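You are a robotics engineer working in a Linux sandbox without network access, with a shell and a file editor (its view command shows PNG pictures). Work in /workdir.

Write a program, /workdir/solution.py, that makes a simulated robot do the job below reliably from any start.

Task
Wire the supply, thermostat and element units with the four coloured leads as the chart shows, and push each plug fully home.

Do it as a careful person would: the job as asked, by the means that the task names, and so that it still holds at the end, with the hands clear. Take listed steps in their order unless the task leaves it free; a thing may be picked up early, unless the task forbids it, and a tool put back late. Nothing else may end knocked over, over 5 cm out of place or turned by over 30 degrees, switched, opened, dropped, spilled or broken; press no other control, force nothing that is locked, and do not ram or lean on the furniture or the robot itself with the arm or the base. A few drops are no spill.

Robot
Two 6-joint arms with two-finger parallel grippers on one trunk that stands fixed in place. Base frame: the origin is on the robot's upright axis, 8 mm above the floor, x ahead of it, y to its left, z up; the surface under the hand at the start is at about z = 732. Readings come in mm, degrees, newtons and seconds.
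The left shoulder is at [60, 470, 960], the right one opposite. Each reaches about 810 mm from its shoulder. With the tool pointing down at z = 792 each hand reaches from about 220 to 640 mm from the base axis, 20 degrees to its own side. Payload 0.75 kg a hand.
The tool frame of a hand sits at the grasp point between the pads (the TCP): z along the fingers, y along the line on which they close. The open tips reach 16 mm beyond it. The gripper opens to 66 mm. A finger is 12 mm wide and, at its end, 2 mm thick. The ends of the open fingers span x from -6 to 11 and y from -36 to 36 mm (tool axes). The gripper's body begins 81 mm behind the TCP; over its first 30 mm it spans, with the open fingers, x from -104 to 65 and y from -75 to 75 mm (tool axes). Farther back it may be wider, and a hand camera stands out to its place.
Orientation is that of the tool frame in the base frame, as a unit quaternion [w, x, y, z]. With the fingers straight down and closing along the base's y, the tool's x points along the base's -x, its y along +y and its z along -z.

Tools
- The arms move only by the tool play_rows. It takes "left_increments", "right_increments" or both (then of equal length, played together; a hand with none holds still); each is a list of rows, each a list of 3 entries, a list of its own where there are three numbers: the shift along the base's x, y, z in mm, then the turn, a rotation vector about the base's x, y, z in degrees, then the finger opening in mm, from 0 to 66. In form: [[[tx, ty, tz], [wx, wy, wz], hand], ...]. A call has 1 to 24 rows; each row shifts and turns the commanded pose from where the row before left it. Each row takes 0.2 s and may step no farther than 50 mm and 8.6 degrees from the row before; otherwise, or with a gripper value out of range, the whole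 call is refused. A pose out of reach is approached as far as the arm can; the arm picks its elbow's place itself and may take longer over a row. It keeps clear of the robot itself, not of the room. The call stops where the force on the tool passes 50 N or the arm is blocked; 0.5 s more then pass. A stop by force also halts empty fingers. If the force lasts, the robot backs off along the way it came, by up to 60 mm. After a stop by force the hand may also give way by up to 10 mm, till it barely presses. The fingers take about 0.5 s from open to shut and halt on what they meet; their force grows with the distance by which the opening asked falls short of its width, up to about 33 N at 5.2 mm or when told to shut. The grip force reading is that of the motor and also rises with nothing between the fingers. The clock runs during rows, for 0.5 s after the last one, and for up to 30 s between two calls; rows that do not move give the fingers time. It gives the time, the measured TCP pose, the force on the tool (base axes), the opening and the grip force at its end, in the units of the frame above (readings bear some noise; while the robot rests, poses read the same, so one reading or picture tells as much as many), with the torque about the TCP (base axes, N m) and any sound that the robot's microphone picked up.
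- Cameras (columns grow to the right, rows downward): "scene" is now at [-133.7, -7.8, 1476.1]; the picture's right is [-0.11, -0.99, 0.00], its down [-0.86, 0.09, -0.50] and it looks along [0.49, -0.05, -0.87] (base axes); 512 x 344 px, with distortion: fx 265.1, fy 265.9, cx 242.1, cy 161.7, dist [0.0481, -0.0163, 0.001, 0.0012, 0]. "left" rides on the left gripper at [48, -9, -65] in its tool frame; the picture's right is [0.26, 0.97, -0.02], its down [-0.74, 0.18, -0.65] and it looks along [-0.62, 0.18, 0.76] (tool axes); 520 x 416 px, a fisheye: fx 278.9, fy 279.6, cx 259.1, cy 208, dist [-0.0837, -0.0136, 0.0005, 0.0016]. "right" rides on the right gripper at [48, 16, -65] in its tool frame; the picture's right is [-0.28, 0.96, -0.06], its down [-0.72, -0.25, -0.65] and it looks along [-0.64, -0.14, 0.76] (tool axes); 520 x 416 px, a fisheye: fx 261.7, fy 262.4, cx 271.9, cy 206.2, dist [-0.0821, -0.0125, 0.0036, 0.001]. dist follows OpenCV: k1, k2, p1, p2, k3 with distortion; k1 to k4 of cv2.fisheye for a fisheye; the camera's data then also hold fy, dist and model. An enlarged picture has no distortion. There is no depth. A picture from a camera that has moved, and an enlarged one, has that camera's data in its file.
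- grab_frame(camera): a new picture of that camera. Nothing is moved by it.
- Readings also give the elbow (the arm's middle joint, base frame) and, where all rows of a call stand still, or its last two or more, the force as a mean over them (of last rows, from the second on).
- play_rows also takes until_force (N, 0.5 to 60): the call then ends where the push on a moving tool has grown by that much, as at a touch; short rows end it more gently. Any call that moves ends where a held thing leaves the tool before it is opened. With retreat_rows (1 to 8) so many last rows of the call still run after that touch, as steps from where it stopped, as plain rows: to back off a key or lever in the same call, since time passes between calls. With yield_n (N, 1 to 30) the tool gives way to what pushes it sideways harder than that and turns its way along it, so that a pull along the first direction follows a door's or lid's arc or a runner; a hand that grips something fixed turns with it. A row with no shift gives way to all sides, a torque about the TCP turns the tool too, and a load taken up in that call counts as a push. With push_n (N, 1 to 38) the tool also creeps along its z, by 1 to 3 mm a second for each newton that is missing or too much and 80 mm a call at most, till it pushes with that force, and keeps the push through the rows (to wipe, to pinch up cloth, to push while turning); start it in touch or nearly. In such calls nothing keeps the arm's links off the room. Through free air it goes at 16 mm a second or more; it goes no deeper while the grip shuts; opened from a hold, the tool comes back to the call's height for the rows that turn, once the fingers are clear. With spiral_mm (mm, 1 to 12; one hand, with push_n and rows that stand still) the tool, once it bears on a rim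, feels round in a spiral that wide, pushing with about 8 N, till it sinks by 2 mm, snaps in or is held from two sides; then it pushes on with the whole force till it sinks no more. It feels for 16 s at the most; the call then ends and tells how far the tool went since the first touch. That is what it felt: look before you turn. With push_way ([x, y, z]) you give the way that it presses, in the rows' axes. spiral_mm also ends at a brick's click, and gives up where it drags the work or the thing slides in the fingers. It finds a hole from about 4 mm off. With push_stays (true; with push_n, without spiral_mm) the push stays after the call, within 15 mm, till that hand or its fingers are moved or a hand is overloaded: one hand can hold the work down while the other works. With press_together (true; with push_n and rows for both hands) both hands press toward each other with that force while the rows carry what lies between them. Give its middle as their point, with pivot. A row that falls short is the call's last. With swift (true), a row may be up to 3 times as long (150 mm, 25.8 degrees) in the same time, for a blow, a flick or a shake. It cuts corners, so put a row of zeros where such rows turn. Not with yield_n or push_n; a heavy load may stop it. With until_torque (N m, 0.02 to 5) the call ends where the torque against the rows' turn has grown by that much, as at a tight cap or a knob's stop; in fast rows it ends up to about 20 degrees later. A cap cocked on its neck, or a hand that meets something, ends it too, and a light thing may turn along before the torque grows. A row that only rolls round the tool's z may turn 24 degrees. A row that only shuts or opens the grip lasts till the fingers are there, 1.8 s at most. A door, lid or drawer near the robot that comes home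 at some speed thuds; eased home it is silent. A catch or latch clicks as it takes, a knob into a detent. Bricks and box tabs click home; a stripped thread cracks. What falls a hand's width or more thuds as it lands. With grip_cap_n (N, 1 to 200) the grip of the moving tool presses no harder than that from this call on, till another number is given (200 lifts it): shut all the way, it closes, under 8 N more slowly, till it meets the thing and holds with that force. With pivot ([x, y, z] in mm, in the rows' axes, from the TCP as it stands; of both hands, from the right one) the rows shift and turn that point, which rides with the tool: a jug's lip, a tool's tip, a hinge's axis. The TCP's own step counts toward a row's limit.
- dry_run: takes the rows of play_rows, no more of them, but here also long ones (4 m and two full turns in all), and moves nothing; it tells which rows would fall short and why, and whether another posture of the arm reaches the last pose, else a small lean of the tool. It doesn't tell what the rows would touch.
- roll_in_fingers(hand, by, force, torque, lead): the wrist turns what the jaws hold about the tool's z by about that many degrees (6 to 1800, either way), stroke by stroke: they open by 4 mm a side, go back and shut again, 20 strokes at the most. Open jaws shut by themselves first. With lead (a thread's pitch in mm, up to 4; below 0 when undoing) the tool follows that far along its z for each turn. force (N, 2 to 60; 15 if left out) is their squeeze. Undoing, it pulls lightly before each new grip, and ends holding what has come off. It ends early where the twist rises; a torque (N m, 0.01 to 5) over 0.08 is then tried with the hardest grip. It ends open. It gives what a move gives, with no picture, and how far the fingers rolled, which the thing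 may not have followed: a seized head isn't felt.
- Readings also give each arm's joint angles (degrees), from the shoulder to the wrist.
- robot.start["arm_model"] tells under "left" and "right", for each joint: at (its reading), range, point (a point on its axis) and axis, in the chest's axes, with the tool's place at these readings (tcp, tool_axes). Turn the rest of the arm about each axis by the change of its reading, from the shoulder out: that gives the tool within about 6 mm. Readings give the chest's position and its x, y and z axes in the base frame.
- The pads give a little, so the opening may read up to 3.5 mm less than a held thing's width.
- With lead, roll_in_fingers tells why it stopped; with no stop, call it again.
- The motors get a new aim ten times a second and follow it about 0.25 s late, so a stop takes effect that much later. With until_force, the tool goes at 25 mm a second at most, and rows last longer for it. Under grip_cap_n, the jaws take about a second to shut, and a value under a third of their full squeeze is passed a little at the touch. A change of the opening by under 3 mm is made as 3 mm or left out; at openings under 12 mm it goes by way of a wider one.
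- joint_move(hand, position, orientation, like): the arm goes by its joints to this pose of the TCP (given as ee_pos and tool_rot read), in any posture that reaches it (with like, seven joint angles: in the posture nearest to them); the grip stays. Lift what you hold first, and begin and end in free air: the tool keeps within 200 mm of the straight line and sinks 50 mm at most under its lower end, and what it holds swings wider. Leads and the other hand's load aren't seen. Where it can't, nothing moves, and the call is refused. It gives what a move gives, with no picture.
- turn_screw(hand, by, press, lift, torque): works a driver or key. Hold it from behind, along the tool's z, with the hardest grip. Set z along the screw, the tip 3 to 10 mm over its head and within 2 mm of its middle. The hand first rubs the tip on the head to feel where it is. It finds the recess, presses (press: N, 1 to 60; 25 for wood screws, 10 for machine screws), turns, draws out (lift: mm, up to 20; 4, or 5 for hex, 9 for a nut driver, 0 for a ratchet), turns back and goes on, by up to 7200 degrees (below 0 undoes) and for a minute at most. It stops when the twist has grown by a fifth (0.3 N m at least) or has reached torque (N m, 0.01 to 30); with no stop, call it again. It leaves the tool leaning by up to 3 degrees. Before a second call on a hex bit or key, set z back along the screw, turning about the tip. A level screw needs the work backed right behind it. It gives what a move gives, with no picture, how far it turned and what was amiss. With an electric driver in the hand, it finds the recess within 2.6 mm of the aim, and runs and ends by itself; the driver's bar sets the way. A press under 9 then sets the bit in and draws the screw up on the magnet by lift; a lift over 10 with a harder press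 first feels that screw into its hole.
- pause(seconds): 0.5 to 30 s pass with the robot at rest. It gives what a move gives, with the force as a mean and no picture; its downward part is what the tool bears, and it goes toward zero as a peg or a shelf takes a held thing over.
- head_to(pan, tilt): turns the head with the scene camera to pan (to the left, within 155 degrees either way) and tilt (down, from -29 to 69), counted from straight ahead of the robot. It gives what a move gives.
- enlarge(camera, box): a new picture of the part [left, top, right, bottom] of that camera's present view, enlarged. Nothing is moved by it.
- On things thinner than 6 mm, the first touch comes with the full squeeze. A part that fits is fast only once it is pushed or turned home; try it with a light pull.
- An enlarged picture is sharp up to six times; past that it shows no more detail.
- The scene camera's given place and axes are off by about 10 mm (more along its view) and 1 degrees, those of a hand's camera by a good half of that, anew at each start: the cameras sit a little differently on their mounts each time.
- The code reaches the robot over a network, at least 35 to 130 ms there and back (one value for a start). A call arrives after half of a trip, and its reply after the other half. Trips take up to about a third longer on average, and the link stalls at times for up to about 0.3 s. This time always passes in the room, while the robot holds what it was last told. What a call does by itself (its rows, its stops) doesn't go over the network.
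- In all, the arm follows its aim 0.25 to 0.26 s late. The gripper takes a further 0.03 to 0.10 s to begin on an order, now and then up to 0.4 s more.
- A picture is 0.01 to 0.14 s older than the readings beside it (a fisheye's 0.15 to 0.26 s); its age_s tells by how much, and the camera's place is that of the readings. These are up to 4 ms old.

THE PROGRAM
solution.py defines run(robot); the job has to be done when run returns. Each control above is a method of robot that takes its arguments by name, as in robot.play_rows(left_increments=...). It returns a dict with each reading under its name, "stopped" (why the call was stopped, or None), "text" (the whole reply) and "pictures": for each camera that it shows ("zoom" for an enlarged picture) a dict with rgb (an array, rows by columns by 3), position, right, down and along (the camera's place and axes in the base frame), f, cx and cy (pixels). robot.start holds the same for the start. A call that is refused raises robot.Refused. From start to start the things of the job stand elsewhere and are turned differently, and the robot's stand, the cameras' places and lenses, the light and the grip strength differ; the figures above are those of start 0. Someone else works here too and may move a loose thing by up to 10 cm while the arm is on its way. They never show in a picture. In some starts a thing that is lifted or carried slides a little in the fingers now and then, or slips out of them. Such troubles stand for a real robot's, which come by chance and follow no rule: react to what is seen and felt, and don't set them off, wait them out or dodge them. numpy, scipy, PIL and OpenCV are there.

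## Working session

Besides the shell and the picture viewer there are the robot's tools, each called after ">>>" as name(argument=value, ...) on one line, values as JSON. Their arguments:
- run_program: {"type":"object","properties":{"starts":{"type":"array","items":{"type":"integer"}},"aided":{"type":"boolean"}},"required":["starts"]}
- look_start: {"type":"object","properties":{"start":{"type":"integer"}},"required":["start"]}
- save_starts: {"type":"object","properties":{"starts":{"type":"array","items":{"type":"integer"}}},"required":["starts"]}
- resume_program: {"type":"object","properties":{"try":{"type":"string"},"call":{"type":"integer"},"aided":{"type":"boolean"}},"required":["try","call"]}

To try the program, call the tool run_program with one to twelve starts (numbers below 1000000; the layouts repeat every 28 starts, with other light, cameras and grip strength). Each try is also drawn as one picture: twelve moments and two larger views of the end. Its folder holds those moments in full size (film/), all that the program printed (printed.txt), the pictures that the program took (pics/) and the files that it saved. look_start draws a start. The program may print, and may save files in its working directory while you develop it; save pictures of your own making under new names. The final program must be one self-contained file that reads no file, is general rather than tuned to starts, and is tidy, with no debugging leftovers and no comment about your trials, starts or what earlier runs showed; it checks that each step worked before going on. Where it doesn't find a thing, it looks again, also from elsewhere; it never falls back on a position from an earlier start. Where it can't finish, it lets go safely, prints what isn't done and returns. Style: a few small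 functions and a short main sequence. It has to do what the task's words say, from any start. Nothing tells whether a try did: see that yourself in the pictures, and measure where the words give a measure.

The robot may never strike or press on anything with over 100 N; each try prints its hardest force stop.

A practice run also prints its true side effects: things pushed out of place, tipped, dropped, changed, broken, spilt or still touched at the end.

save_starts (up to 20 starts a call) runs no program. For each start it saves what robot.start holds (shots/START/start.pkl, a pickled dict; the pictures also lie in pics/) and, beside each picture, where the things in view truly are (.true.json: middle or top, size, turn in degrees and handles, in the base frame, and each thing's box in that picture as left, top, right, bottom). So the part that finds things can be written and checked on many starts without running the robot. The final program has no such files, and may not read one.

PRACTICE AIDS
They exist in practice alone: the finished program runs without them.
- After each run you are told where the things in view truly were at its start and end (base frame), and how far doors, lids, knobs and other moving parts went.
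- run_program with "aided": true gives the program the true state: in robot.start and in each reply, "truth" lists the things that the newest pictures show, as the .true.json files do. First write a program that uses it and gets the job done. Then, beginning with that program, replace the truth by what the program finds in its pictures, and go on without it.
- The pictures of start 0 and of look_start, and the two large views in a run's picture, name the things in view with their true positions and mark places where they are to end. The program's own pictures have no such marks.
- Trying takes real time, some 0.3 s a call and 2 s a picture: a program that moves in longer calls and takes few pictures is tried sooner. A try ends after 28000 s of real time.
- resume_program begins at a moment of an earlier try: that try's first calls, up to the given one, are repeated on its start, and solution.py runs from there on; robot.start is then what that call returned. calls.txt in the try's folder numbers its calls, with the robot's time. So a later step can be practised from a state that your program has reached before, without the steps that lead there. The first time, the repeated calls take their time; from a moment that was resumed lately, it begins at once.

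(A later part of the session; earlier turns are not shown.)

View /workdir/view/m.png

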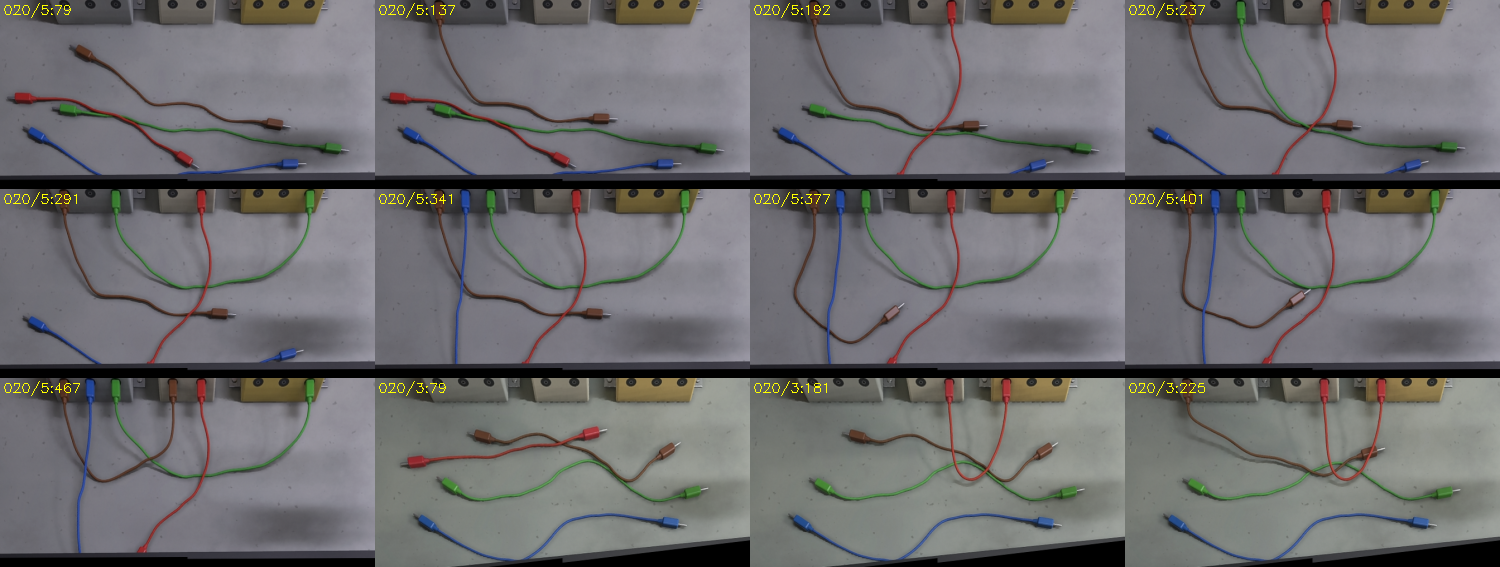

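```bash
cd /workdir && ls && wc -l src/* && cat src/10_core.py src/20_rig.py
```

```text
dev
pics
runs
shots
solution.py
src
start0
view
  301 src/10_core.py
  150 src/20_rig.py
  139 src/30_plug.py
   68 src/40_table.py
  167 src/50_plan.py
  214 src/60_act.py
 1039 total
"""Wire the supply, thermostat and element units with the four leads as the chart shows.

Lengths are in mm, angles in degrees, forces in newtons; a pose is a 4 x 4 matrix.
"""
import itertools
from collections import namedtuple

import cv2
import numpy as np
from numpy.linalg import inv, norm
from scipy.ndimage import gaussian_filter
from scipy.optimize import least_squares, linear_sum_assignment
from scipy.spatial.transform import Rotation


class Setback(Exception):
    """A step did not come out as meant."""


# ---------------------------------------------------------------- geometry

def pose(position=(0, 0, 0), axes=np.eye(3)):
    result = np.eye(4)
    result[:3, :3], result[:3, 3] = axes, position
    return result


def shift(x=0.0, y=0.0, z=0.0):
    return pose((x, y, z))


def turn(axis, angle):
    """The pose that turns about axis 0, 1 or 2."""
    a, b = (axis + 1) % 3, (axis + 2) % 3
    result = np.eye(4)
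    result[a, a] = result[b, b] = np.cos(np.radians(angle))
    result[b, a] = np.sin(np.radians(angle))
    result[a, b] = -result[b, a]
    return result


def nudge(values):
    """The pose of a shift and a rotation vector."""
    return pose(values[:3], cv2.Rodrigues(np.radians(values[3:6]))[0])


def difference(to, start):
    """The shift and rotation vector, in base axes, that lead from one pose to another."""
    spin = Rotation.from_matrix(to[:3, :3] @ start[:3, :3].T).as_rotvec(degrees=True)
    return np.r_[to[:3, 3] - start[:3, 3], spin]


def apply(frame, points):
    return np.asarray(points, float) @ frame[:3, :3].T + frame[:3, 3]


def heading(vector):
    return np.degrees(np.arctan2(vector[1], vector[0]))


def lattice(xs, ys, zs):
    """All points with these coordinates; an axis with one value is left out of the shape."""
    return np.stack(np.meshgrid(xs, ys, zs, indexing="ij"), -1).squeeze().astype(float)


# ---------------------------------------------------------------- arm kinematics

JOINT_AXES = (2, 1, 1, 2, 1, 2)
LINKS = [shift(), shift(59.5, 0, 300), shift(z=200), shift(z=100), shift(z=104.7), shift(z=95)]
UPPER_ARM, ELBOW_OFFSET, FOREARM, HAND = 305.84, 11.218, 300.0, 199.7
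REACH = 598.0                                          # shoulder to wrist
STIFFNESS = np.array([1.5, 3.0, 3.0, 1.5, 1.5, 0.6])   # N m a degree
PLAY = np.array([0.10, 0.75, 0.38, 0.06, 0.2, 0.08])   # lead of the aim that overcomes friction
BIAS = np.array([0, -0.25, -0.05, 0, 0, 0])            # lead of the aim in the middle of that play


def forward(shoulder, joints):
    """The tool's pose, and its Jacobian in metres and radians."""
    frame, origins, axes = pose(shoulder), [], []
    for axis, angle, link in zip(JOINT_AXES, joints, LINKS):
        origins.append(frame[:3, 3])
        axes.append(frame[:3, axis])
        frame = frame @ turn(axis, angle) @ link
    return frame, np.hstack([np.cross(axes, frame[:3, 3] - origins) / 1000, axes]).T


def wrist_of(tool):
    return tool[:3, 3] - HAND * tool[:3, 2]


def inverse(shoulder, tool):
    """The elbow-up joint angles for a pose of the tool."""
    wrist = wrist_of(tool) - shoulder
    span = min(norm(wrist), UPPER_ARM + FOREARM - 0.01)
    slope = np.degrees(np.arccos(wrist[2] / norm(wrist)))
    lift, drop = (np.degrees(np.arccos((a * a + span * span - b * b) / (2 * a * span)))
                  for a, b in ((UPPER_ARM, FOREARM), (FOREARM, UPPER_ARM)))
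    upper, fore = slope - lift - ELBOW_OFFSET, slope + drop
    hand = (turn(2, heading(wrist)) @ turn(1, fore)).T @ tool
    return np.array([heading(wrist), upper, fore - upper, heading(hand[:, 2]),
                     np.degrees(np.arccos(hand[2, 2])), heading([-hand[2, 0], hand[2, 1]])])


# ---------------------------------------------------------------- cameras

class Picture:
    """An enlarged picture, which has no distortion, and where it was taken from."""

    def __init__(self, data, camera):
        self.rgb, self.focus, self.centre = data["rgb"], data["f"], (data["cx"], data["cy"])
        self.camera, self.joints, self.read = camera, camera.joints(), camera_pose(data)
        self.pose = camera.corrected(self.read, self.joints, camera.errors)

    def project(self, points, place=None):
        local = apply(inv(self.pose if place is None else place), points)
        return local[..., :2] / np.maximum(local[..., 2:], 1) * self.focus + self.centre

    def rays(self, pixels):
        local = np.c_[(np.atleast_2d(pixels) - self.centre) / self.focus, np.ones(len(pixels))]
        return local / norm(local, axis=1, keepdims=True) @ self.pose[:3, :3].T

    def sample(self, image, points):
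        """The values of an image of this picture at a two-dimensional array of points."""
        pixels = self.project(points).astype(np.float32)
        return cv2.remap(image, pixels[..., 0], pixels[..., 1], cv2.INTER_LINEAR)

    def grey(self):
        return cv2.cvtColor(self.rgb, cv2.COLOR_RGB2GRAY).astype(np.float32)


def camera_pose(data):
    axes = Rotation.from_matrix(np.c_[data["right"], data["down"], data["along"]])
    return pose(data["position"], axes.as_matrix())


class Head:
    """The scene camera; its errors are those of its place on the mount."""
    spread = np.array([8, 8, 14, 1, 1, 1.0])

    def __init__(self, robot):
        self.robot, self.name, self.errors = robot, "scene", np.zeros(6)
        robot.head_to(pan=0, tilt=50)
        self.lens = robot.grab_frame(camera="scene")["pictures"]["scene"]

    def joints(self):
        return None

    def corrected(self, read, joints, errors):
        return read @ nudge(errors)

    def eye(self):
        return self.corrected(camera_pose(self.lens), None, self.errors)


def frame_pixels(camera, points):
    """Where points lie in a camera's whole, distorted view."""
    local, lens = apply(inv(camera.eye()), np.reshape(points, (-1, 3))), camera.lens
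    aside = norm(local[:, :2], axis=1, keepdims=True) + 1e-9
    angle = np.minimum(np.arctan2(aside, local[:, 2:]), 0.95)
    radius = angle if lens.get("model") == "fisheye" else np.tan(angle)
    radius = radius * (1 + lens.get("dist", [0])[0] * radius ** 2)
    return local[:, :2] / aside * radius * lens["f"] + (lens["cx"], lens["cy"])


def look(camera, points):
    """A picture enlarged on these points."""
    pixels, size = frame_pixels(camera, points), np.array(camera.lens["rgb"].shape[1::-1])
    low = np.clip(pixels.min(0), 0, size - 30)
    high = np.clip(pixels.max(0), low + 30, size)
    reply = camera.robot.enlarge(camera=camera.name, box=[int(v) for v in (*low, *high)])
    return Picture(reply["pictures"]["zoom"], camera)


# ---------------------------------------------------------------- arms

class Arm:
    """An arm and its camera; its errors are six joint offsets and the camera's place."""
    spread = np.array([0.7, 0.7, 0.7, 2.5, 2.5, 2.5, 5, 5, 5, 0.5, 0.5, 0.5])

    def __init__(self, robot, name):
        self.robot, self.name, self.reply = robot, name, robot.start
        self.side = 1 if name == "left" else -1
        self.shoulder = np.add(robot.start["arm_model"][name]["point"][1],
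                               robot.start["chest position"])
        self.lens = robot.grab_frame(camera=name)["pictures"][name]
        self.mount = inv(self.reading()) @ camera_pose(self.lens)
        self.errors, self.opening = np.zeros(12), 66.0
        self.aim, self.trim = self.reading(), np.zeros(3)

    def value(self, key):
        return np.array(self.reply[f"{self.name}_{key}"], float)

    def reading(self):
        return pose(self.value("ee_pos"),
                    Rotation.from_quat(np.roll(self.value("tool_rot"), -1)).as_matrix())

    def joints(self):
        return inverse(self.shoulder, self.reading())

    def tool(self):
        """Where the tool truly is."""
        return forward(self.shoulder, self.joints() + self.errors[:6])[0]

    def corrected(self, read, joints, errors):
        true, told = (forward(self.shoulder, q)[0] for q in (joints + errors[:6], joints))
        return true @ inv(told) @ read @ nudge(errors[6:])

    def eye(self):
        return self.tool() @ self.mount @ nudge(self.errors[6:])

    def aim_for(self, goal, way=None, push=0.0):
        """The pose to command for a true one: it leads by what friction and the push take up."""
        wanted = inverse(self.shoulder, goal) - self.errors[:6]
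        travel, give = wanted - self.joints(), 0
        if way is not None:
            jacobian = forward(self.shoulder, wanted)[1]
            travel = np.degrees(np.linalg.solve(jacobian, np.r_[way * 0.005, 0, 0, 0]))
            give = jacobian[:3].T @ way * push / STIFFNESS
        return forward(self.shoulder, wanted + BIAS + PLAY * np.clip(travel / 0.1, -1, 1) + give)[0]

    def move(self, goal, opening=None, step=30.0):
        """Go to a true pose through free air."""
        self.opening = self.opening if opening is None else opening
        poses = self.path(self.aim_for(goal), step)
        self.play(poses + poses[-1:] * 2)
        drift = nudge(0.5 * difference(self.felt_aim(), self.aim))
        self.aim = pose(self.aim[:3, 3] + drift[:3, 3], (drift @ self.aim)[:3, :3])
        self.trim = np.zeros(3)

    def advance(self, goal, way, push=0.0):
        """Take one short step to a true pose, pushing along its way."""
        self.play(self.path(shift(*self.trim) @ self.aim_for(goal, way, push), 8))

    def glide(self, goal, way, length):
        """Come to a true pose along a straight way, steering by the readings."""
        for left in np.linspace(length, 0, 1 + round(length / 2.5)):
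            stage = shift(*-way * left) @ goal
            self.advance(stage, way)
            self.trim += 0.55 * np.clip(difference(stage, self.tool())[:3], -4, 4)

    def relax(self):
        """Stop pressing on anything."""
        self.play(self.path(forward(self.shoulder, self.joints() + BIAS)[0], 12))

    def grip(self, opening):
        self.opening = opening
        self.play([self.aim] * 2)
        return float(self.value("width"))

    def swing(self, start, end):
        """The turn about the vertical between two poses, the way round that the joints allow."""
        return (inverse(self.shoulder, end) - inverse(self.shoulder, start)) @ (1, 0, 0, 0, 0, -1)

    def path(self, end, step):
        """Poses on a straight line from the aim."""
        swing = self.swing(self.aim, end)
        change = difference(end, pose(self.aim[:3, 3], (turn(2, swing) @ self.aim)[:3, :3]))
        rest = turn(2, -swing)[:3, :3] @ change[3:]
        count = 1 + int(max(norm(change[:3]) / step, norm(rest + (0, 0, swing)) / 7.5))
        poses = []
        for part in np.arange(1, count + 1) / count:
            tool = turn(2, swing * part) @ nudge(np.r_[0, 0, 0, rest * part]) @ self.aim
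            tool[:3, 3] = self.aim[:3, 3] + change[:3] * part
            wrist = wrist_of(tool) - self.shoulder
            tool[:3, 3] -= wrist * max(0, 1 - (REACH + 6) / norm(wrist))
            poses.append(tool)
        return poses

    def play(self, poses):
        steps = [difference(b, a) for a, b in zip([self.aim] + poses, poses)]
        rows = [[s[:3].tolist(), s[3:].tolist(), float(self.opening)] for s in steps]
        for first in range(0, len(rows), 24):
            self.reply = self.robot.play_rows(**{f"{self.name}_increments": rows[first:first + 24]})
            if self.reply["stopped"] or "out of reach" in self.reply["text"]:
                self.aim = self.reading()
                raise Setback(self.reply["stopped"] or f"the {self.name} arm fell short")
        self.aim = poses[-1]

    def felt_aim(self):
        """The commanded pose, reckoned from the motors' effort while nothing is touched."""
        tool, jacobian = forward(self.shoulder, self.joints())
        force = self.reply.get(f"{self.name}_mean force", self.value("ft_force"))
        lever = (wrist_of(tool) - tool[:3, 3]) / 1000
        wrench = np.r_[force, np.cross(lever, force) + self.value("moment")]
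        return forward(self.shoulder, self.joints() - jacobian.T @ wrench / STIFFNESS)[0]

    def reaches(self, tool):
        joints = inverse(self.shoulder, tool) - self.errors[:6]
        return (230 < norm(wrist_of(tool) - self.shoulder) < REACH - 8 and abs(joints[3]) < 100
                and 12 < joints[4] < 118 and abs(joints[5]) < 165)


def hand_pose(yaw, tilt, lean=0.0):
    """Fingers down, the camera looking along yaw; tilt swings them ahead, lean to the left."""
    return turn(2, yaw) @ turn(0, lean) @ turn(1, 180 - tilt)


def park(arm):
    arm.move(shift(270, 335 * arm.side, 980) @ hand_pose(0, 0), 40, step=45)


# ---------------------------------------------------------------- the units and their sockets

UNIT_PLACES = np.array([1, 1, 1, 0, 0, -1, -1, -1])
SOCKET_PLACES = np.array([45, 0, -45, 25, -25, 45, 0, -45])   # from the middle of the unit
SOCKET_NAMES = ("supply L", "supply N", "supply E", "thermostat IN", "thermostat OUT",
                "element L", "element N", "element E")
DISC_RADIUS, SOCKET_HEIGHT = 9.0, 44.0

Sighting = namedtuple("Sighting", "picture sockets pixels")


class Rig:
    """The row of units. Its frame lies mid-way along the sockets, x pointing into them."""
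    spread = np.array([30, 30, 30, 5, 10, 0.05])

    def __init__(self, values):
        self.values, (self.yaw, self.spacing, self.scale) = np.array(values), values[3:]
        self.frame = shift(*values[:3]) @ turn(2, self.yaw)
        self.places = UNIT_PLACES * self.spacing + SOCKET_PLACES * self.scale
        self.points = apply(self.frame, lattice(0, self.places, 0))
        self.table, self.way = values[2] - SOCKET_HEIGHT, self.frame[:3, 0]

    def socket(self, index):
        return self.frame @ shift(y=self.places[index])


def find_discs(picture, frame, half_width, half_height):
    """The points of an upright plane at which the picture shows a socket's dark disc."""
    grid = apply(frame, lattice(0, np.arange(-half_width, half_width, 0.7),
                                np.arange(-half_height, half_height, 0.7)))
    flat = np.log(picture.sample(picture.grey(), grid) + 8)
    radius = norm(np.mgrid[-17:18, -17:18], axis=0) * 0.7
    model = (radius > DISC_RADIUS) + 0.35 * (abs(radius - 2.7) < 0.7)
    model = cv2.GaussianBlur((model - model.mean()).astype(np.float32), (0, 0), 1.2)
    match = cv2.matchTemplate(flat, model, cv2.TM_CCOEFF_NORMED)
    contrast = cv2.matchTemplate(flat, model - model.mean(), cv2.TM_CCORR) / (model ** 2).sum()
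    peaks = (match == cv2.dilate(match, np.ones((25, 25)))) & (match > 0.76) & (contrast > 0.25)
    return grid[17:-17, 17:-17][peaks][np.argsort(-match[peaks])]


def disc_centre(picture, frame):
    """The exact middle of the disc that shows near a frame's origin, or None."""
    angles = np.linspace(0, 2 * np.pi, 90, endpoint=False)
    spokes = np.c_[0 * angles, np.cos(angles), np.sin(angles)]
    terms = np.c_[spokes + (1, 0, 0), np.cos(2 * angles), np.sin(2 * angles)]
    radii = np.linspace(0.65, 1.35, 100) * DISC_RADIUS
    for _ in range(2):
        shades = picture.sample(picture.grey(), apply(frame, spokes[:, None] * radii[:, None]))
        rim = radii[np.gradient(cv2.GaussianBlur(shades, (25, 3), 0), axis=1).argmax(1)]
        fit = least_squares(lambda v: terms @ v - rim, [np.median(rim), 0, 0, 0, 0],
                            lambda v: terms.copy(), loss="cauchy", f_scale=0.15)
        frame = frame @ shift(0, *fit.x[1:3])
    return frame[:3, 3] if np.mean(abs(fit.fun) < 0.25) > 0.7 else None


def sight(picture, rig, sockets, slack):
    """Measure a group of sockets that shows within slack of its expected place, or None."""
    expected = rig.points[sockets]
    middle = pose(expected.mean(0), rig.frame[:3, :3])
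    found = find_discs(picture, middle, np.ptp(rig.places[sockets]) / 2 + slack + 15, slack + 15)
    for offset in sorted(found - expected[0], key=norm):
        gaps = norm(found - (expected + offset)[:, None], axis=2)
        if gaps.min(1).max() < 3 + 0.2 * slack:
            centres = [disc_centre(picture, pose(p, middle[:3, :3])) for p in found[gaps.argmin(1)]]
            if all(centre is not None for centre in centres):
                return Sighting(picture, sockets, picture.project(centres))
    return None


def adjust(rig, cameras, sightings):
    """Fit the rig's place and the errors of the cameras and arms to all sightings."""
    parts = np.cumsum([6] + [len(camera.errors) for camera in cameras])[:-1]
    spread = np.concatenate([Rig.spread] + [camera.spread for camera in cameras])
    prior = np.r_[rig.values, np.zeros(len(spread) - 6)]

    def misfit(values):
        place, *errors = np.split(values, parts)
        points, result = Rig(place).points, [(values - prior) / spread]
        for picture, sockets, pixels in sightings:
            eye = picture.camera.corrected(picture.read, picture.joints,
                                           errors[cameras.index(picture.camera)])
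            noise = picture.focus * (0.0005 + 0.1 / norm(points[sockets[0]] - eye[:3, 3]))
            result.append((picture.project(points[sockets], eye) - pixels).ravel() / noise)
        return np.concatenate(result)

    start = np.concatenate([rig.values] + [camera.errors for camera in cameras])
    fit = least_squares(misfit, start, x_scale=spread, max_nfev=6)
    place, *errors = np.split(fit.x, parts)
    for camera, values in zip(cameras, errors):
        camera.errors = values
    return Rig(place), np.sqrt(np.mean(fit.fun[len(spread):] ** 2))


def find_rig(head):
    """A first estimate of the rig from the row of eight discs in the scene camera's view."""
    for x, half_width in ((510, 360), (450, 330), (580, 330), (510, 460)):
        plane = shift(x, 0, 780)
        picture = look(head, apply(plane, lattice(0, (-half_width, half_width), (-80, 80))))
        found = find_discs(picture, plane, half_width + 20, 160)[:8]
        if len(found) < 8:
            continue
        found = found[np.argsort(-found[:, 1])]
        pixels, usual = picture.project(found), np.r_[found.mean(0)[:2], 785, 0, 165, 0.97]
        fit = least_squares(lambda v: np.r_[(picture.project(Rig(v).points) - pixels).ravel(),
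                                            (v - usual) / (200, 200, 15, 20, 3, 0.05)], usual)
        if abs(fit.fun[:16]).max() < 2.5:
            return Rig(fit.x)
    raise Setback("the eight sockets are not in view")


# Unit looked at (1 the arm's own, 0 the middle one), yaw, tilt, lean, distance, and the angle
# by which the unit lies ahead of the fingers' direction; for the left arm.
VIEWS = ((1, 0, 35, 0, 300, 10), (1, -45, 30, 0, 280, 10), (0, -50, 35, 0, 400, 15),
         (0, -20, 40, 0, 260, 10), (0, 10, 15, -10, 330, 45), (1, 38, 30, 0, 270, 12),
         (1, 10, 45, 25, 320, 10), (1, -20, 5, 10, 230, 38), (1, 15, 25, -22, 270, 24),
         (1, 25, 10, -20, 220, 38), (1, 0, 20, 0, 170, 40), (0, 0, 15, -20, 180, 40))


def sight_units(camera, rig, units, slack):
    """Sightings of those of the units that lie in the camera's view."""
    size, result = np.array(camera.lens["rgb"].shape[1::-1]), []
    for unit in units:
        sockets = np.flatnonzero(UNIT_PLACES == unit)
        if norm(frame_pixels(camera, rig.points[sockets]) / size - 0.5, axis=1).max() < 0.45:
            margin = lattice(0, (-1, 1), (-1, 1)).reshape(-1, 1, 3) * (slack + 15)
            result.append(sight(look(camera, rig.points[sockets] + margin), rig, sockets, slack))
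    return [sighting for sighting in result if sighting]


def calibrate(head, arms):
    """Look at the sockets from many sides to learn their places and the robot's own errors."""
    rig = find_rig(head)
    sightings = sight_units(head, rig, (1, 0, -1), 15)
    for arm in arms:
        views = 0
        for unit, yaw, tilt, lean, distance, ahead in VIEWS:
            tool = hand_pose(rig.yaw + yaw * arm.side, tilt, lean * arm.side)
            target = shift(*arm.mount[:3, 3]) @ turn(1, -ahead) @ shift(z=distance)
            middle = apply(rig.frame, (0, unit * arm.side * rig.spacing, 0))
            arm.move(shift(*(middle - (tool @ target)[:3, 3])) @ tool, 66, step=40)
            seen = sight_units(arm, rig, (arm.side, 0), (50, 25, 25, 12)[min(views, 3)])
            if seen:
                views, sightings = views + 1, sightings + seen
                rig, scatter = adjust(rig, [head] + arms, sightings)
        park(arm)
        if views < 6 or scatter > 4:
            raise Setback(f"the {arm.name} camera did not see the sockets well enough")
    return rig
```

```bash
cd /workdir && cat src/30_plug.py src/40_table.py
```

```text
# ---------------------------------------------------------------- colours

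USUAL_COLOURS = {"red": 1.1 + 0.05j, "brown": 0.6 + 0.3j, "green": -0.25 + 0.7j, "blue": -0.8 - 0.6j}


def chroma(rgb):
    """Colours as complex numbers, the angle being the hue; the picture's usual grey is zero."""
    light = np.log(cv2.GaussianBlur(rgb.astype(np.float32), (0, 0), 0.7) + 8)
    colours = light @ np.exp(2j * np.pi * np.arange(3) / 3).astype(np.complex64)
    greys = np.append(colours[(light.mean(2) > 3.7) & (abs(colours) < 0.3)], 0)
    return colours - np.median(greys.real) - 1j * np.median(greys.imag)


def hue_gap(colours, other):
    return abs(np.angle(colours * np.conj(other), deg=True))


def colour_masks(colours, palette):
    """For each lead's colour, the pixels that show it."""
    soft = gaussian_filter(colours * abs(colours), 1.0)
    gaps = {name: hue_gap(soft, colour) for name, colour in palette.items()}
    least = np.minimum(np.min(list(gaps.values()), axis=0), 32)
    return {name: np.uint8((gap <= least) & (abs(colours) > 0.1 + 0.27 * abs(palette[name])))
            for name, gap in gaps.items()}


def learn_palette(colours):
    """The colours that the four leads have in this light."""
    colours, palette = colours[abs(colours) > 0.36], dict(USUAL_COLOURS)
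    warm = np.angle(colours[hue_gap(colours, palette["brown"]) < 50])
    if len(warm) < 300:
        raise Setback("the leads are not in view")
    palette["red"], palette["brown"] = np.exp(1j * np.percentile(warm, (15, 90)))
    for _ in range(4):
        nearest = np.argmin([hue_gap(colours, colour) for colour in palette.values()], axis=0)
        for index, name in enumerate(palette):
            own = np.append(colours[nearest == index], USUAL_COLOURS[name])
            palette[name] = own[abs(own) >= np.median(abs(own))].mean()
    return palette


def tuned(palette, name, picture, spot):
    """The palette with one colour as a picture shows it around a spot."""
    near = flatten(picture, apply(spot, lattice(np.arange(-10, 11), np.arange(-10, 11), 0)))
    own = near[abs(near / palette[name] - 1.1) < 0.5]
    return {**palette, name: own.mean()} if len(own) > 60 else palette


def flatten(picture, points):
    """A picture's colours at a two-dimensional array of points."""
    colours = chroma(picture.rgb)
    return picture.sample(np.float32(np.dstack([colours.real, colours.imag])), points) @ (1, 1j)


def read_chart(head, rig):
    """The colour of each socket's lead, from the row of eight dots on the chart."""
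    names = list(USUAL_COLOURS) * 2
    for half_width, vivid in itertools.product((290, 400), (0.3, 0.2, 0.4)):
        sheet = apply(rig.frame, lattice(240, (-half_width, half_width), (60, 220)))
        picture = look(head, sheet)
        colours = chroma(picture.rgb)
        pixel = apply(inv(picture.pose), sheet)[..., 2].mean() / picture.focus
        inside = cv2.distanceTransform(np.uint8(abs(colours) > vivid), cv2.DIST_L2, 5) * pixel
        stats, centres = cv2.connectedComponentsWithStats(np.uint8(inside > 5.3))[2:]
        dots = centres[stats[:, 2:4].max(1) * pixel < 14]
        dots = dots[np.argsort(dots[:, 0])]
        for first, last in itertools.combinations(dots, 2):
            across = (last - first)[::-1] * (-1, 1) / norm(last - first)
            row = dots[abs((dots - first) @ across) * pixel < 4].round().astype(int)
            if len(row) == 8 and 280 < np.ptp(row[:, 0]) * pixel < 480:
                gaps = np.array([hue_gap(colours[row[:, 1], row[:, 0]], USUAL_COLOURS[name])
                                 for name in names]).T
                chosen = linear_sum_assignment(gaps ** 2)
                if gaps[chosen].max() < 35:
                    return [names[index] for index in chosen[1]]
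    raise Setback("the chart could not be read")


# ---------------------------------------------------------------- a plug's exact pose

# A plug's frame lies in the middle of its body, x along the pin; these are its usual sizes.
BODY, BEVEL, PIN, SLEEVE = np.array([15.0, 7.0, 7.0]), 2.8, 16.0, 9.0


def outside(excess):
    """The distance from a box, given by how much a point exceeds it along each axis."""
    return norm(np.maximum(excess, 0), axis=-1) + np.minimum(excess.max(-1), 0)


def plug_distance(points):
    """How far points of a plug's frame lie outside its body and sleeve."""
    behind = -points[..., 0] - BODY[0]
    sleeve = [norm(points[..., 1:], axis=-1) - 4.55 + 0.19 * behind,
              abs(behind - SLEEVE / 2) - SLEEVE / 2]
    return np.minimum(outside(abs(points) - BODY + BEVEL) - BEVEL, outside(np.stack(sleeve, -1)))


def outline(picture, mask):
    """The rays through the edges of a mask, each set on the picture's own edge."""
    soft = cv2.GaussianBlur(picture.rgb.astype(np.float32), (0, 0), 0.7)
    steps, pixels = np.arange(-3.5, 3.6, 0.25), [np.zeros((0, 2))]
    for loop in cv2.findContours(cv2.medianBlur(mask, 5), cv2.RETR_LIST, cv2.CHAIN_APPROX_NONE)[0]:
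        if len(loop) > 60:
            loop = loop[::3, 0].astype(float)
            across = (np.roll(loop, -2, 0) - np.roll(loop, 2, 0))[:, ::-1] * (-1, 1)
            across /= norm(across, axis=1, keepdims=True) + 1e-9
            lines = np.float32(loop[:, None] + across[:, None] * steps[:, None])
            shades = cv2.remap(soft, lines[..., 0], lines[..., 1], cv2.INTER_CUBIC)
            weights = norm(shades[:, 4:] - shades[:, :-4], axis=2) ** 4 + 1e-6
            pixels.append(loop + across * (weights @ steps[2:-2] / weights.sum(1))[:, None])
    pixels = np.vstack(pixels)
    return picture.rays(pixels[np.all((pixels > 4) & (pixels + 5 < mask.shape[::-1]), axis=1)])


def ray_gaps(eye, rays, plug, scale):
    """By how much rays from an eye miss a plug; below zero where they pass through it."""
    eye, rays = apply(inv(plug), eye), rays @ plug[:3, :3]
    depths = np.arange(-22, 17, 0.7) - (rays @ eye)[:, None]
    return plug_distance((eye + rays[:, None] * depths[..., None]) / scale).min(1) * scale


def fit_plug(picture, mask, guess, spread, scale):
    """The plug's pose near a guess that suits a mask, and the share of its outline that shows."""
    def misfit(values, some, weights=1):
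        gaps = ray_gaps(eye, some, guess @ nudge(values), scale)
        return np.r_[gaps, 0.5 * values / spread] * weights

    eye, rays, values = picture.pose[:3, 3], outline(picture, mask), np.zeros(6)
    for limit in (7, 5, 3.5, 2.3, 1.5, 0.9, 0.6, 0.4, 0.4):
        gaps = misfit(values, rays)[:-6]
        near, gaps = rays[abs(gaps) < limit], gaps[abs(gaps) < limit]
        weights = np.r_[1 - (gaps / limit) ** 2, np.full(6, limit / 0.4)]
        values = least_squares(misfit, values, x_scale=spread, diff_step=1e-4, max_nfev=3,
                               args=(near, weights)).x
    plug = guess @ nudge(values)
    corners = picture.project(apply(plug, lattice(*np.outer(BODY, (-1, 1))).reshape(-1, 3)))
    return plug, 3 * len(near) / cv2.arcLength(cv2.convexHull(np.float32(corners)), True)


# ---------------------------------------------------------------- the leads on the table

def table_colours(picture, rig, grid):
    """A picture's colours at points above the table; grey off it and where the units hide it."""
    points, eye = apply(inv(rig.frame), grid), apply(inv(rig.frame), picture.pose[:3, 3])
    shown = (abs(points[..., 1]) < 335) & (points[..., 0] > -292)
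    for height in (-7, 20, 50, 90):
        sight_line = points + (eye - points) * height / (eye[2] - points[..., 2:])
        shown &= (sight_line[..., 0] < -2) | (abs(sight_line[..., 1]) > 242)
    return flatten(picture, grid) * shown


class Plan:
    """The leads as seen from above, on a millimetre grid at the height of a lying plug's axis."""

    def __init__(self, grid, colours, palette):
        self.grid, self.palette, self.masks = grid, palette, colour_masks(colours, palette)
        self.yaw = heading(grid[1, 0] - grid[0, 0])
        self.frame = shift(*grid[0, 0]) @ turn(2, self.yaw)

    def at(self, image, points):
        cells = apply(inv(self.frame), points)[..., :2].round().astype(int)
        return image[tuple(np.moveaxis(np.clip(cells, 0, np.array(image.shape) - 1), -1, 0))]

    def room(self, colour):
        """For each cell, the distance to the nearest lead of another colour."""
        others = sum(mask for name, mask in self.masks.items() if name != colour)
        return cv2.distanceTransform(cv2.medianBlur(np.uint8(others == 0), 3), cv2.DIST_L2, 5)

    def plugs(self, colour):
        """Rough poses of the plugs of a colour: thick blobs, pointing away from their cords."""
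        mask, result = self.masks[colour], []
        disc = cv2.getStructuringElement(cv2.MORPH_ELLIPSE, (11, 11))
        thick = cv2.morphologyEx(cv2.medianBlur(mask, 5), cv2.MORPH_OPEN, disc)
        count, blobs = cv2.connectedComponents(cv2.dilate(thick, disc))
        for blob in range(1, count):
            body = self.grid[blobs * thick == blob]
            if 200 < len(body) < 1300:
                poses = [shift(*body.mean(0)) @ turn(2, yaw) for yaw in range(0, 360, 3)]
                spine = lattice(np.r_[-34:-12, 8:16], (-1.5, 0, 1.5), 0)
                cover = [self.at(mask, apply(plug, spine)).mean() for plug in poses]
                cover = gaussian_filter(cover, 1.5, mode="wrap")
                result.append((cover.max(), poses[cover.argmax()]))
        return [plug for cover, plug in sorted(result, key=lambda r: -r[0]) if cover > 0.55][:2]

    def cord(self, colour, near):
        """The pose of the bare, straight piece of cord next to a point, x along it, or None."""
        points = self.grid[self.masks[colour] > 0]
        gaps = norm(points - near, axis=1)
        if not np.any(gaps < 12):
            return None
        points, middle = points[gaps < 30], points[gaps.argmin()]
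        middle = points[norm(points - middle, axis=1) < 7].mean(0)
        piece = points[norm(points - middle, axis=1) < 13]
        if len(piece) < 60:
            return None
        spreads, axes = np.linalg.eigh(np.cov(piece[:, :2].T))
        return shift(*middle) @ turn(2, heading(axes[:, 1])) if spreads[0] < 5.5 else None


def survey(head, rig, palette=None):
    """A plan of the whole table from the scene camera."""
    grid = apply(rig.frame, lattice(np.arange(-300, 110), np.arange(-336, 336), 7 - SOCKET_HEIGHT))
    colours = np.hstack([table_colours(look(head, half[half[..., 0] > 205]), rig, half)
                         for half in np.hsplit(grid, 2)])
    return Plan(grid, colours, palette or learn_palette(colours))
```

```bash
cd /workdir && cat src/50_plan.py
```

```text
# ---------------------------------------------------------------- choosing the next move

PAD = (3.0, 0.0, 12.5)       # the point between the fingertips that comes onto a plug's axis
WIDE, NARROW = 40.0, 23.0    # finger openings for looking and for passing over a plug

# A hand takes a plug or a piece of cord at spot, standing at stance in that spot's frame. The plug
# lies end mm ahead of it, and is meant for socket; direct tells whether it goes straight there.
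Move = namedtuple("Move", "cost arm spot stance end socket direct")


class Job:
    """What is known about the work and how far it has got."""

    def __init__(self, head, arms):
        self.head, self.arms, self.rig = head, arms, calibrate(head, arms)
        self.wiring = read_chart(head, self.rig)
        self.palette = survey(head, self.rig).palette
        self.filled, self.home, self.failures = set(), set(), []
        self.miss = {arm: np.zeros(2) for arm in arms}


def hand_points(opening):
    """Points on the outside of the gripper, in its tool frame."""
    fingers = [(x, side * (opening / 2 + min(2 + 0.4 * back, 25)), 17 - back)
               for back in (0, 10, 22, 36, 50, 66, 85) for side in (-1, 1)
               for x in (max(-2 - 0.42 * back, -31), min(8 + 0.25 * back, 25))]
    parts = (lattice((-36, 15), np.linspace(-75, 75, 7), -72), lattice(66, (-30, 30), -70),
             lattice((-122, -80), (-35, 0, 35), (-98, -140)))
    return np.vstack([fingers] + [part.reshape(-1, 3) for part in parts])


def fits(job, arm, tool, opening, own=None):
    """Whether an arm reaches a pose with its hand clear of everything but its own socket's plug."""
    def clear(points, low, high):
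        return outside(np.maximum(low - points, points - high)).min() > 2.5

    units, knob = ((0, -238, -50), (110, 238, 54)), ((20, -30, 0), (110, 30, 92))
    chart, shelf = ((100, -300, 0), (400, 300, 400)), ((-90, 350, -50), (400, 900, 400))
    plugs = [((-42, job.rig.places[i] - 8, -8), (0, job.rig.places[i] + 8, 8))
             for i in job.filled - {own}]
    points = apply(tool, hand_points(opening))
    return (arm.reaches(tool) and clear(points, (-300, -700, 778), (198, 700, 842))
            and all(clear(apply(inv(job.rig.frame), points), *box)
                    for box in [units, knob, chart, shelf] + plugs))


def stances():
    """The ways for a hand to stand on a plug, with their costs, the best first."""
    for lean in (0, -8, 8, -15, 15):
        for tilt in (27, 21, 34, 15):
            stance = shift(z=0.5 + abs(lean) / 6) @ hand_pose(0, tilt, lean) @ inv(shift(*PAD))
            yield 2 * abs(lean) + abs(tilt - 27), stance


def hover(spot, stance):
    return spot @ shift(-15, 0, 48) @ stance


def can_take(job, arm, spot, stance):
    return fits(job, arm, spot @ stance, NARROW) and fits(job, arm, hover(spot, stance), WIDE)


def seat(job, arm, socket, stance):
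    """The pose of a plug in its socket, rolled as little as lets the arm reach it, or None."""
    for lean, spare in ((0, 25), (8, 25), (15, 20), (21, 12), (27, 4)):
        plug = job.rig.socket(socket) @ shift(-BODY[0] * job.rig.scale) @ turn(0, -lean * arm.side)
        if fits(job, arm, plug @ stance, 20, socket) and arm.reaches(plug @ shift(spare) @ stance):
            return plug
    return None


def direct_moves(job, plug, socket):
    """For each arm that can do it, the best way to take a plug straight to its socket."""
    for arm in job.arms:
        for cost, stance in stances():
            goal = seat(job, arm, socket, stance) if can_take(job, arm, plug, stance) else None
            if goal is not None and abs(arm.swing(plug @ stance, goal @ stance)) < 185:
                yield Move(cost + 60 * abs(goal[2, 1]), arm, plug, stance, 0, socket, True)
                break


def shifting_moves(job, spot, end, socket):
    """For each arm that can do it, the best way to take hold of a lead to lay it elsewhere."""
    for arm in job.arms:
        for (cost, stance), yaw in itertools.product(stances(), (0, 180)):
            if can_take(job, arm, spot, turn(2, yaw) @ stance):
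                yield Move(cost + yaw / 6, arm, spot, turn(2, yaw) @ stance, end, socket, False)
                break


def cord_spots(plan, colour, end):
    """Free pieces of a lead's cord, nearest to an end first, each with the distance to that end."""
    points = plan.grid[(plan.masks[colour] > 0) & (plan.room(colour) > 14)]
    gaps = norm(points - end, axis=1)
    for gap in range(38, 300, 14):
        for point in points[abs(gaps - gap) < 1][:1]:
            spot = plan.cord(colour, point)
            if spot is not None:
                yield spot @ turn(2, 0 if spot[:3, 0] @ (end - point) > 0 else 180), gap


def loose_ends(job, plan, colour):
    """For each empty socket of a lead: it, its end's place, and its plug if that is in view."""
    sockets = [i for i, name in enumerate(job.wiring) if name == colour]
    empty = [i for i in sockets if i not in job.filled]
    ends = [(plug[:3, 3], plug) for plug in plan.plugs(colour)[:len(empty)]]
    points = plan.grid[cv2.medianBlur(plan.masks[colour], 5) > 0]
    while len(points) and len(ends) < len(empty):
        known = [job.rig.points[i] for i in sockets if i not in empty] + [end for end, _ in ends]
        ends.append((points[norm(points - (known + [points.mean(0)])[0], axis=1).argmax()], None))
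    return [(socket, *end) for socket, end in zip(empty, sorted(ends, key=lambda e: -e[0][1]))]


def end_moves(job, plan, socket, end, plug):
    """The moves that bring one end of a lead into its socket, or nearer to it."""
    colour, moves = job.wiring[socket], []
    if plug is not None:
        room = plan.at(plan.room(colour), apply(plug, lattice(np.arange(-14, 30, 2), 0, 0)))
        crowding = 12 * max(16 - room[:14].min(), 0) + 12 * max(6 - room.min(), 0)
        moves += [(crowding, move) for move in direct_moves(job, plug, socket)]
        moves += [(crowding + 160, move) for move in shifting_moves(job, plug, 0, socket)]
    tugs = (move for spot, gap in cord_spots(plan, colour, end)
            for move in shifting_moves(job, spot, gap, socket))
    return moves + [(160 + move.end / 2, move) for move in itertools.islice(tugs, 3)]


def next_move(job, plan):
    """The best move: plugs near the units go first, before other cords come to hang over them."""
    moves = []
    for colour in job.palette:
        ends = loose_ends(job, plan, colour)
        for socket, end, plug in ends:
            waiting = 0.25 * (job.rig.points[socket] - end) @ job.rig.way + 30 * len(ends)
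            for cost, move in end_moves(job, plan, socket, end, plug):
                failed = sum(norm(move.spot[:3, 3] - other.spot[:3, 3]) < 12
                             for other in job.failures)
                moves.append(move._replace(cost=move.cost + cost + waiting + 110 * failed))
    if not moves:
        raise Setback("no loose end of a lead can be taken")
    return min(moves, key=lambda move: move.cost)


def resting_place(job, plan, move):
    """Where to lay down what a move has taken, so that its plug can go straight to its socket."""
    colour, ahead = job.wiring[move.socket], shift(min(move.end, 70))
    room, places = plan.room(colour), []
    anchors = [job.rig.points[i] for i in job.filled if job.wiring[i] == colour]
    for x, y, yaw in itertools.product(range(-220, -70, 20), range(-240, 241, 20),
                                       range(-90, 91, 30)):
        plug = job.rig.frame @ shift(x, y, 7 - SOCKET_HEIGHT) @ turn(2, yaw)
        spot = plug @ inv(ahead)
        change = difference(spot, move.spot)
        free = min(plan.at(room, apply(plug, lattice((-30, -15, 0, 15, 30), 0, 0))).min(), 30)
        strain = sum(max(0, norm(spot[:3, 3] - anchor) - max(
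            norm(move.spot[:3, 3] - anchor), norm(job.rig.points[move.socket] - anchor) + 30, 220))
            for anchor in anchors)
        places.append((abs(norm(change[:3]) - 70) / 12 + norm(change[3:]) / 15 + abs(yaw) / 20
                       + strain - free, spot))
    for _, spot in sorted(places, key=lambda place: place[0]):
        if (can_take(job, move.arm, spot, move.stance)
                and abs(move.arm.swing(move.spot @ move.stance, spot @ move.stance)) < 185
                and all(any(direct_moves(job, shift(y=y) @ spot @ ahead @ turn(2, yaw), move.socket))
                        for y, yaw in itertools.product((-15, 15), (-25, 25)))):
            return spot
    return move.spot
```

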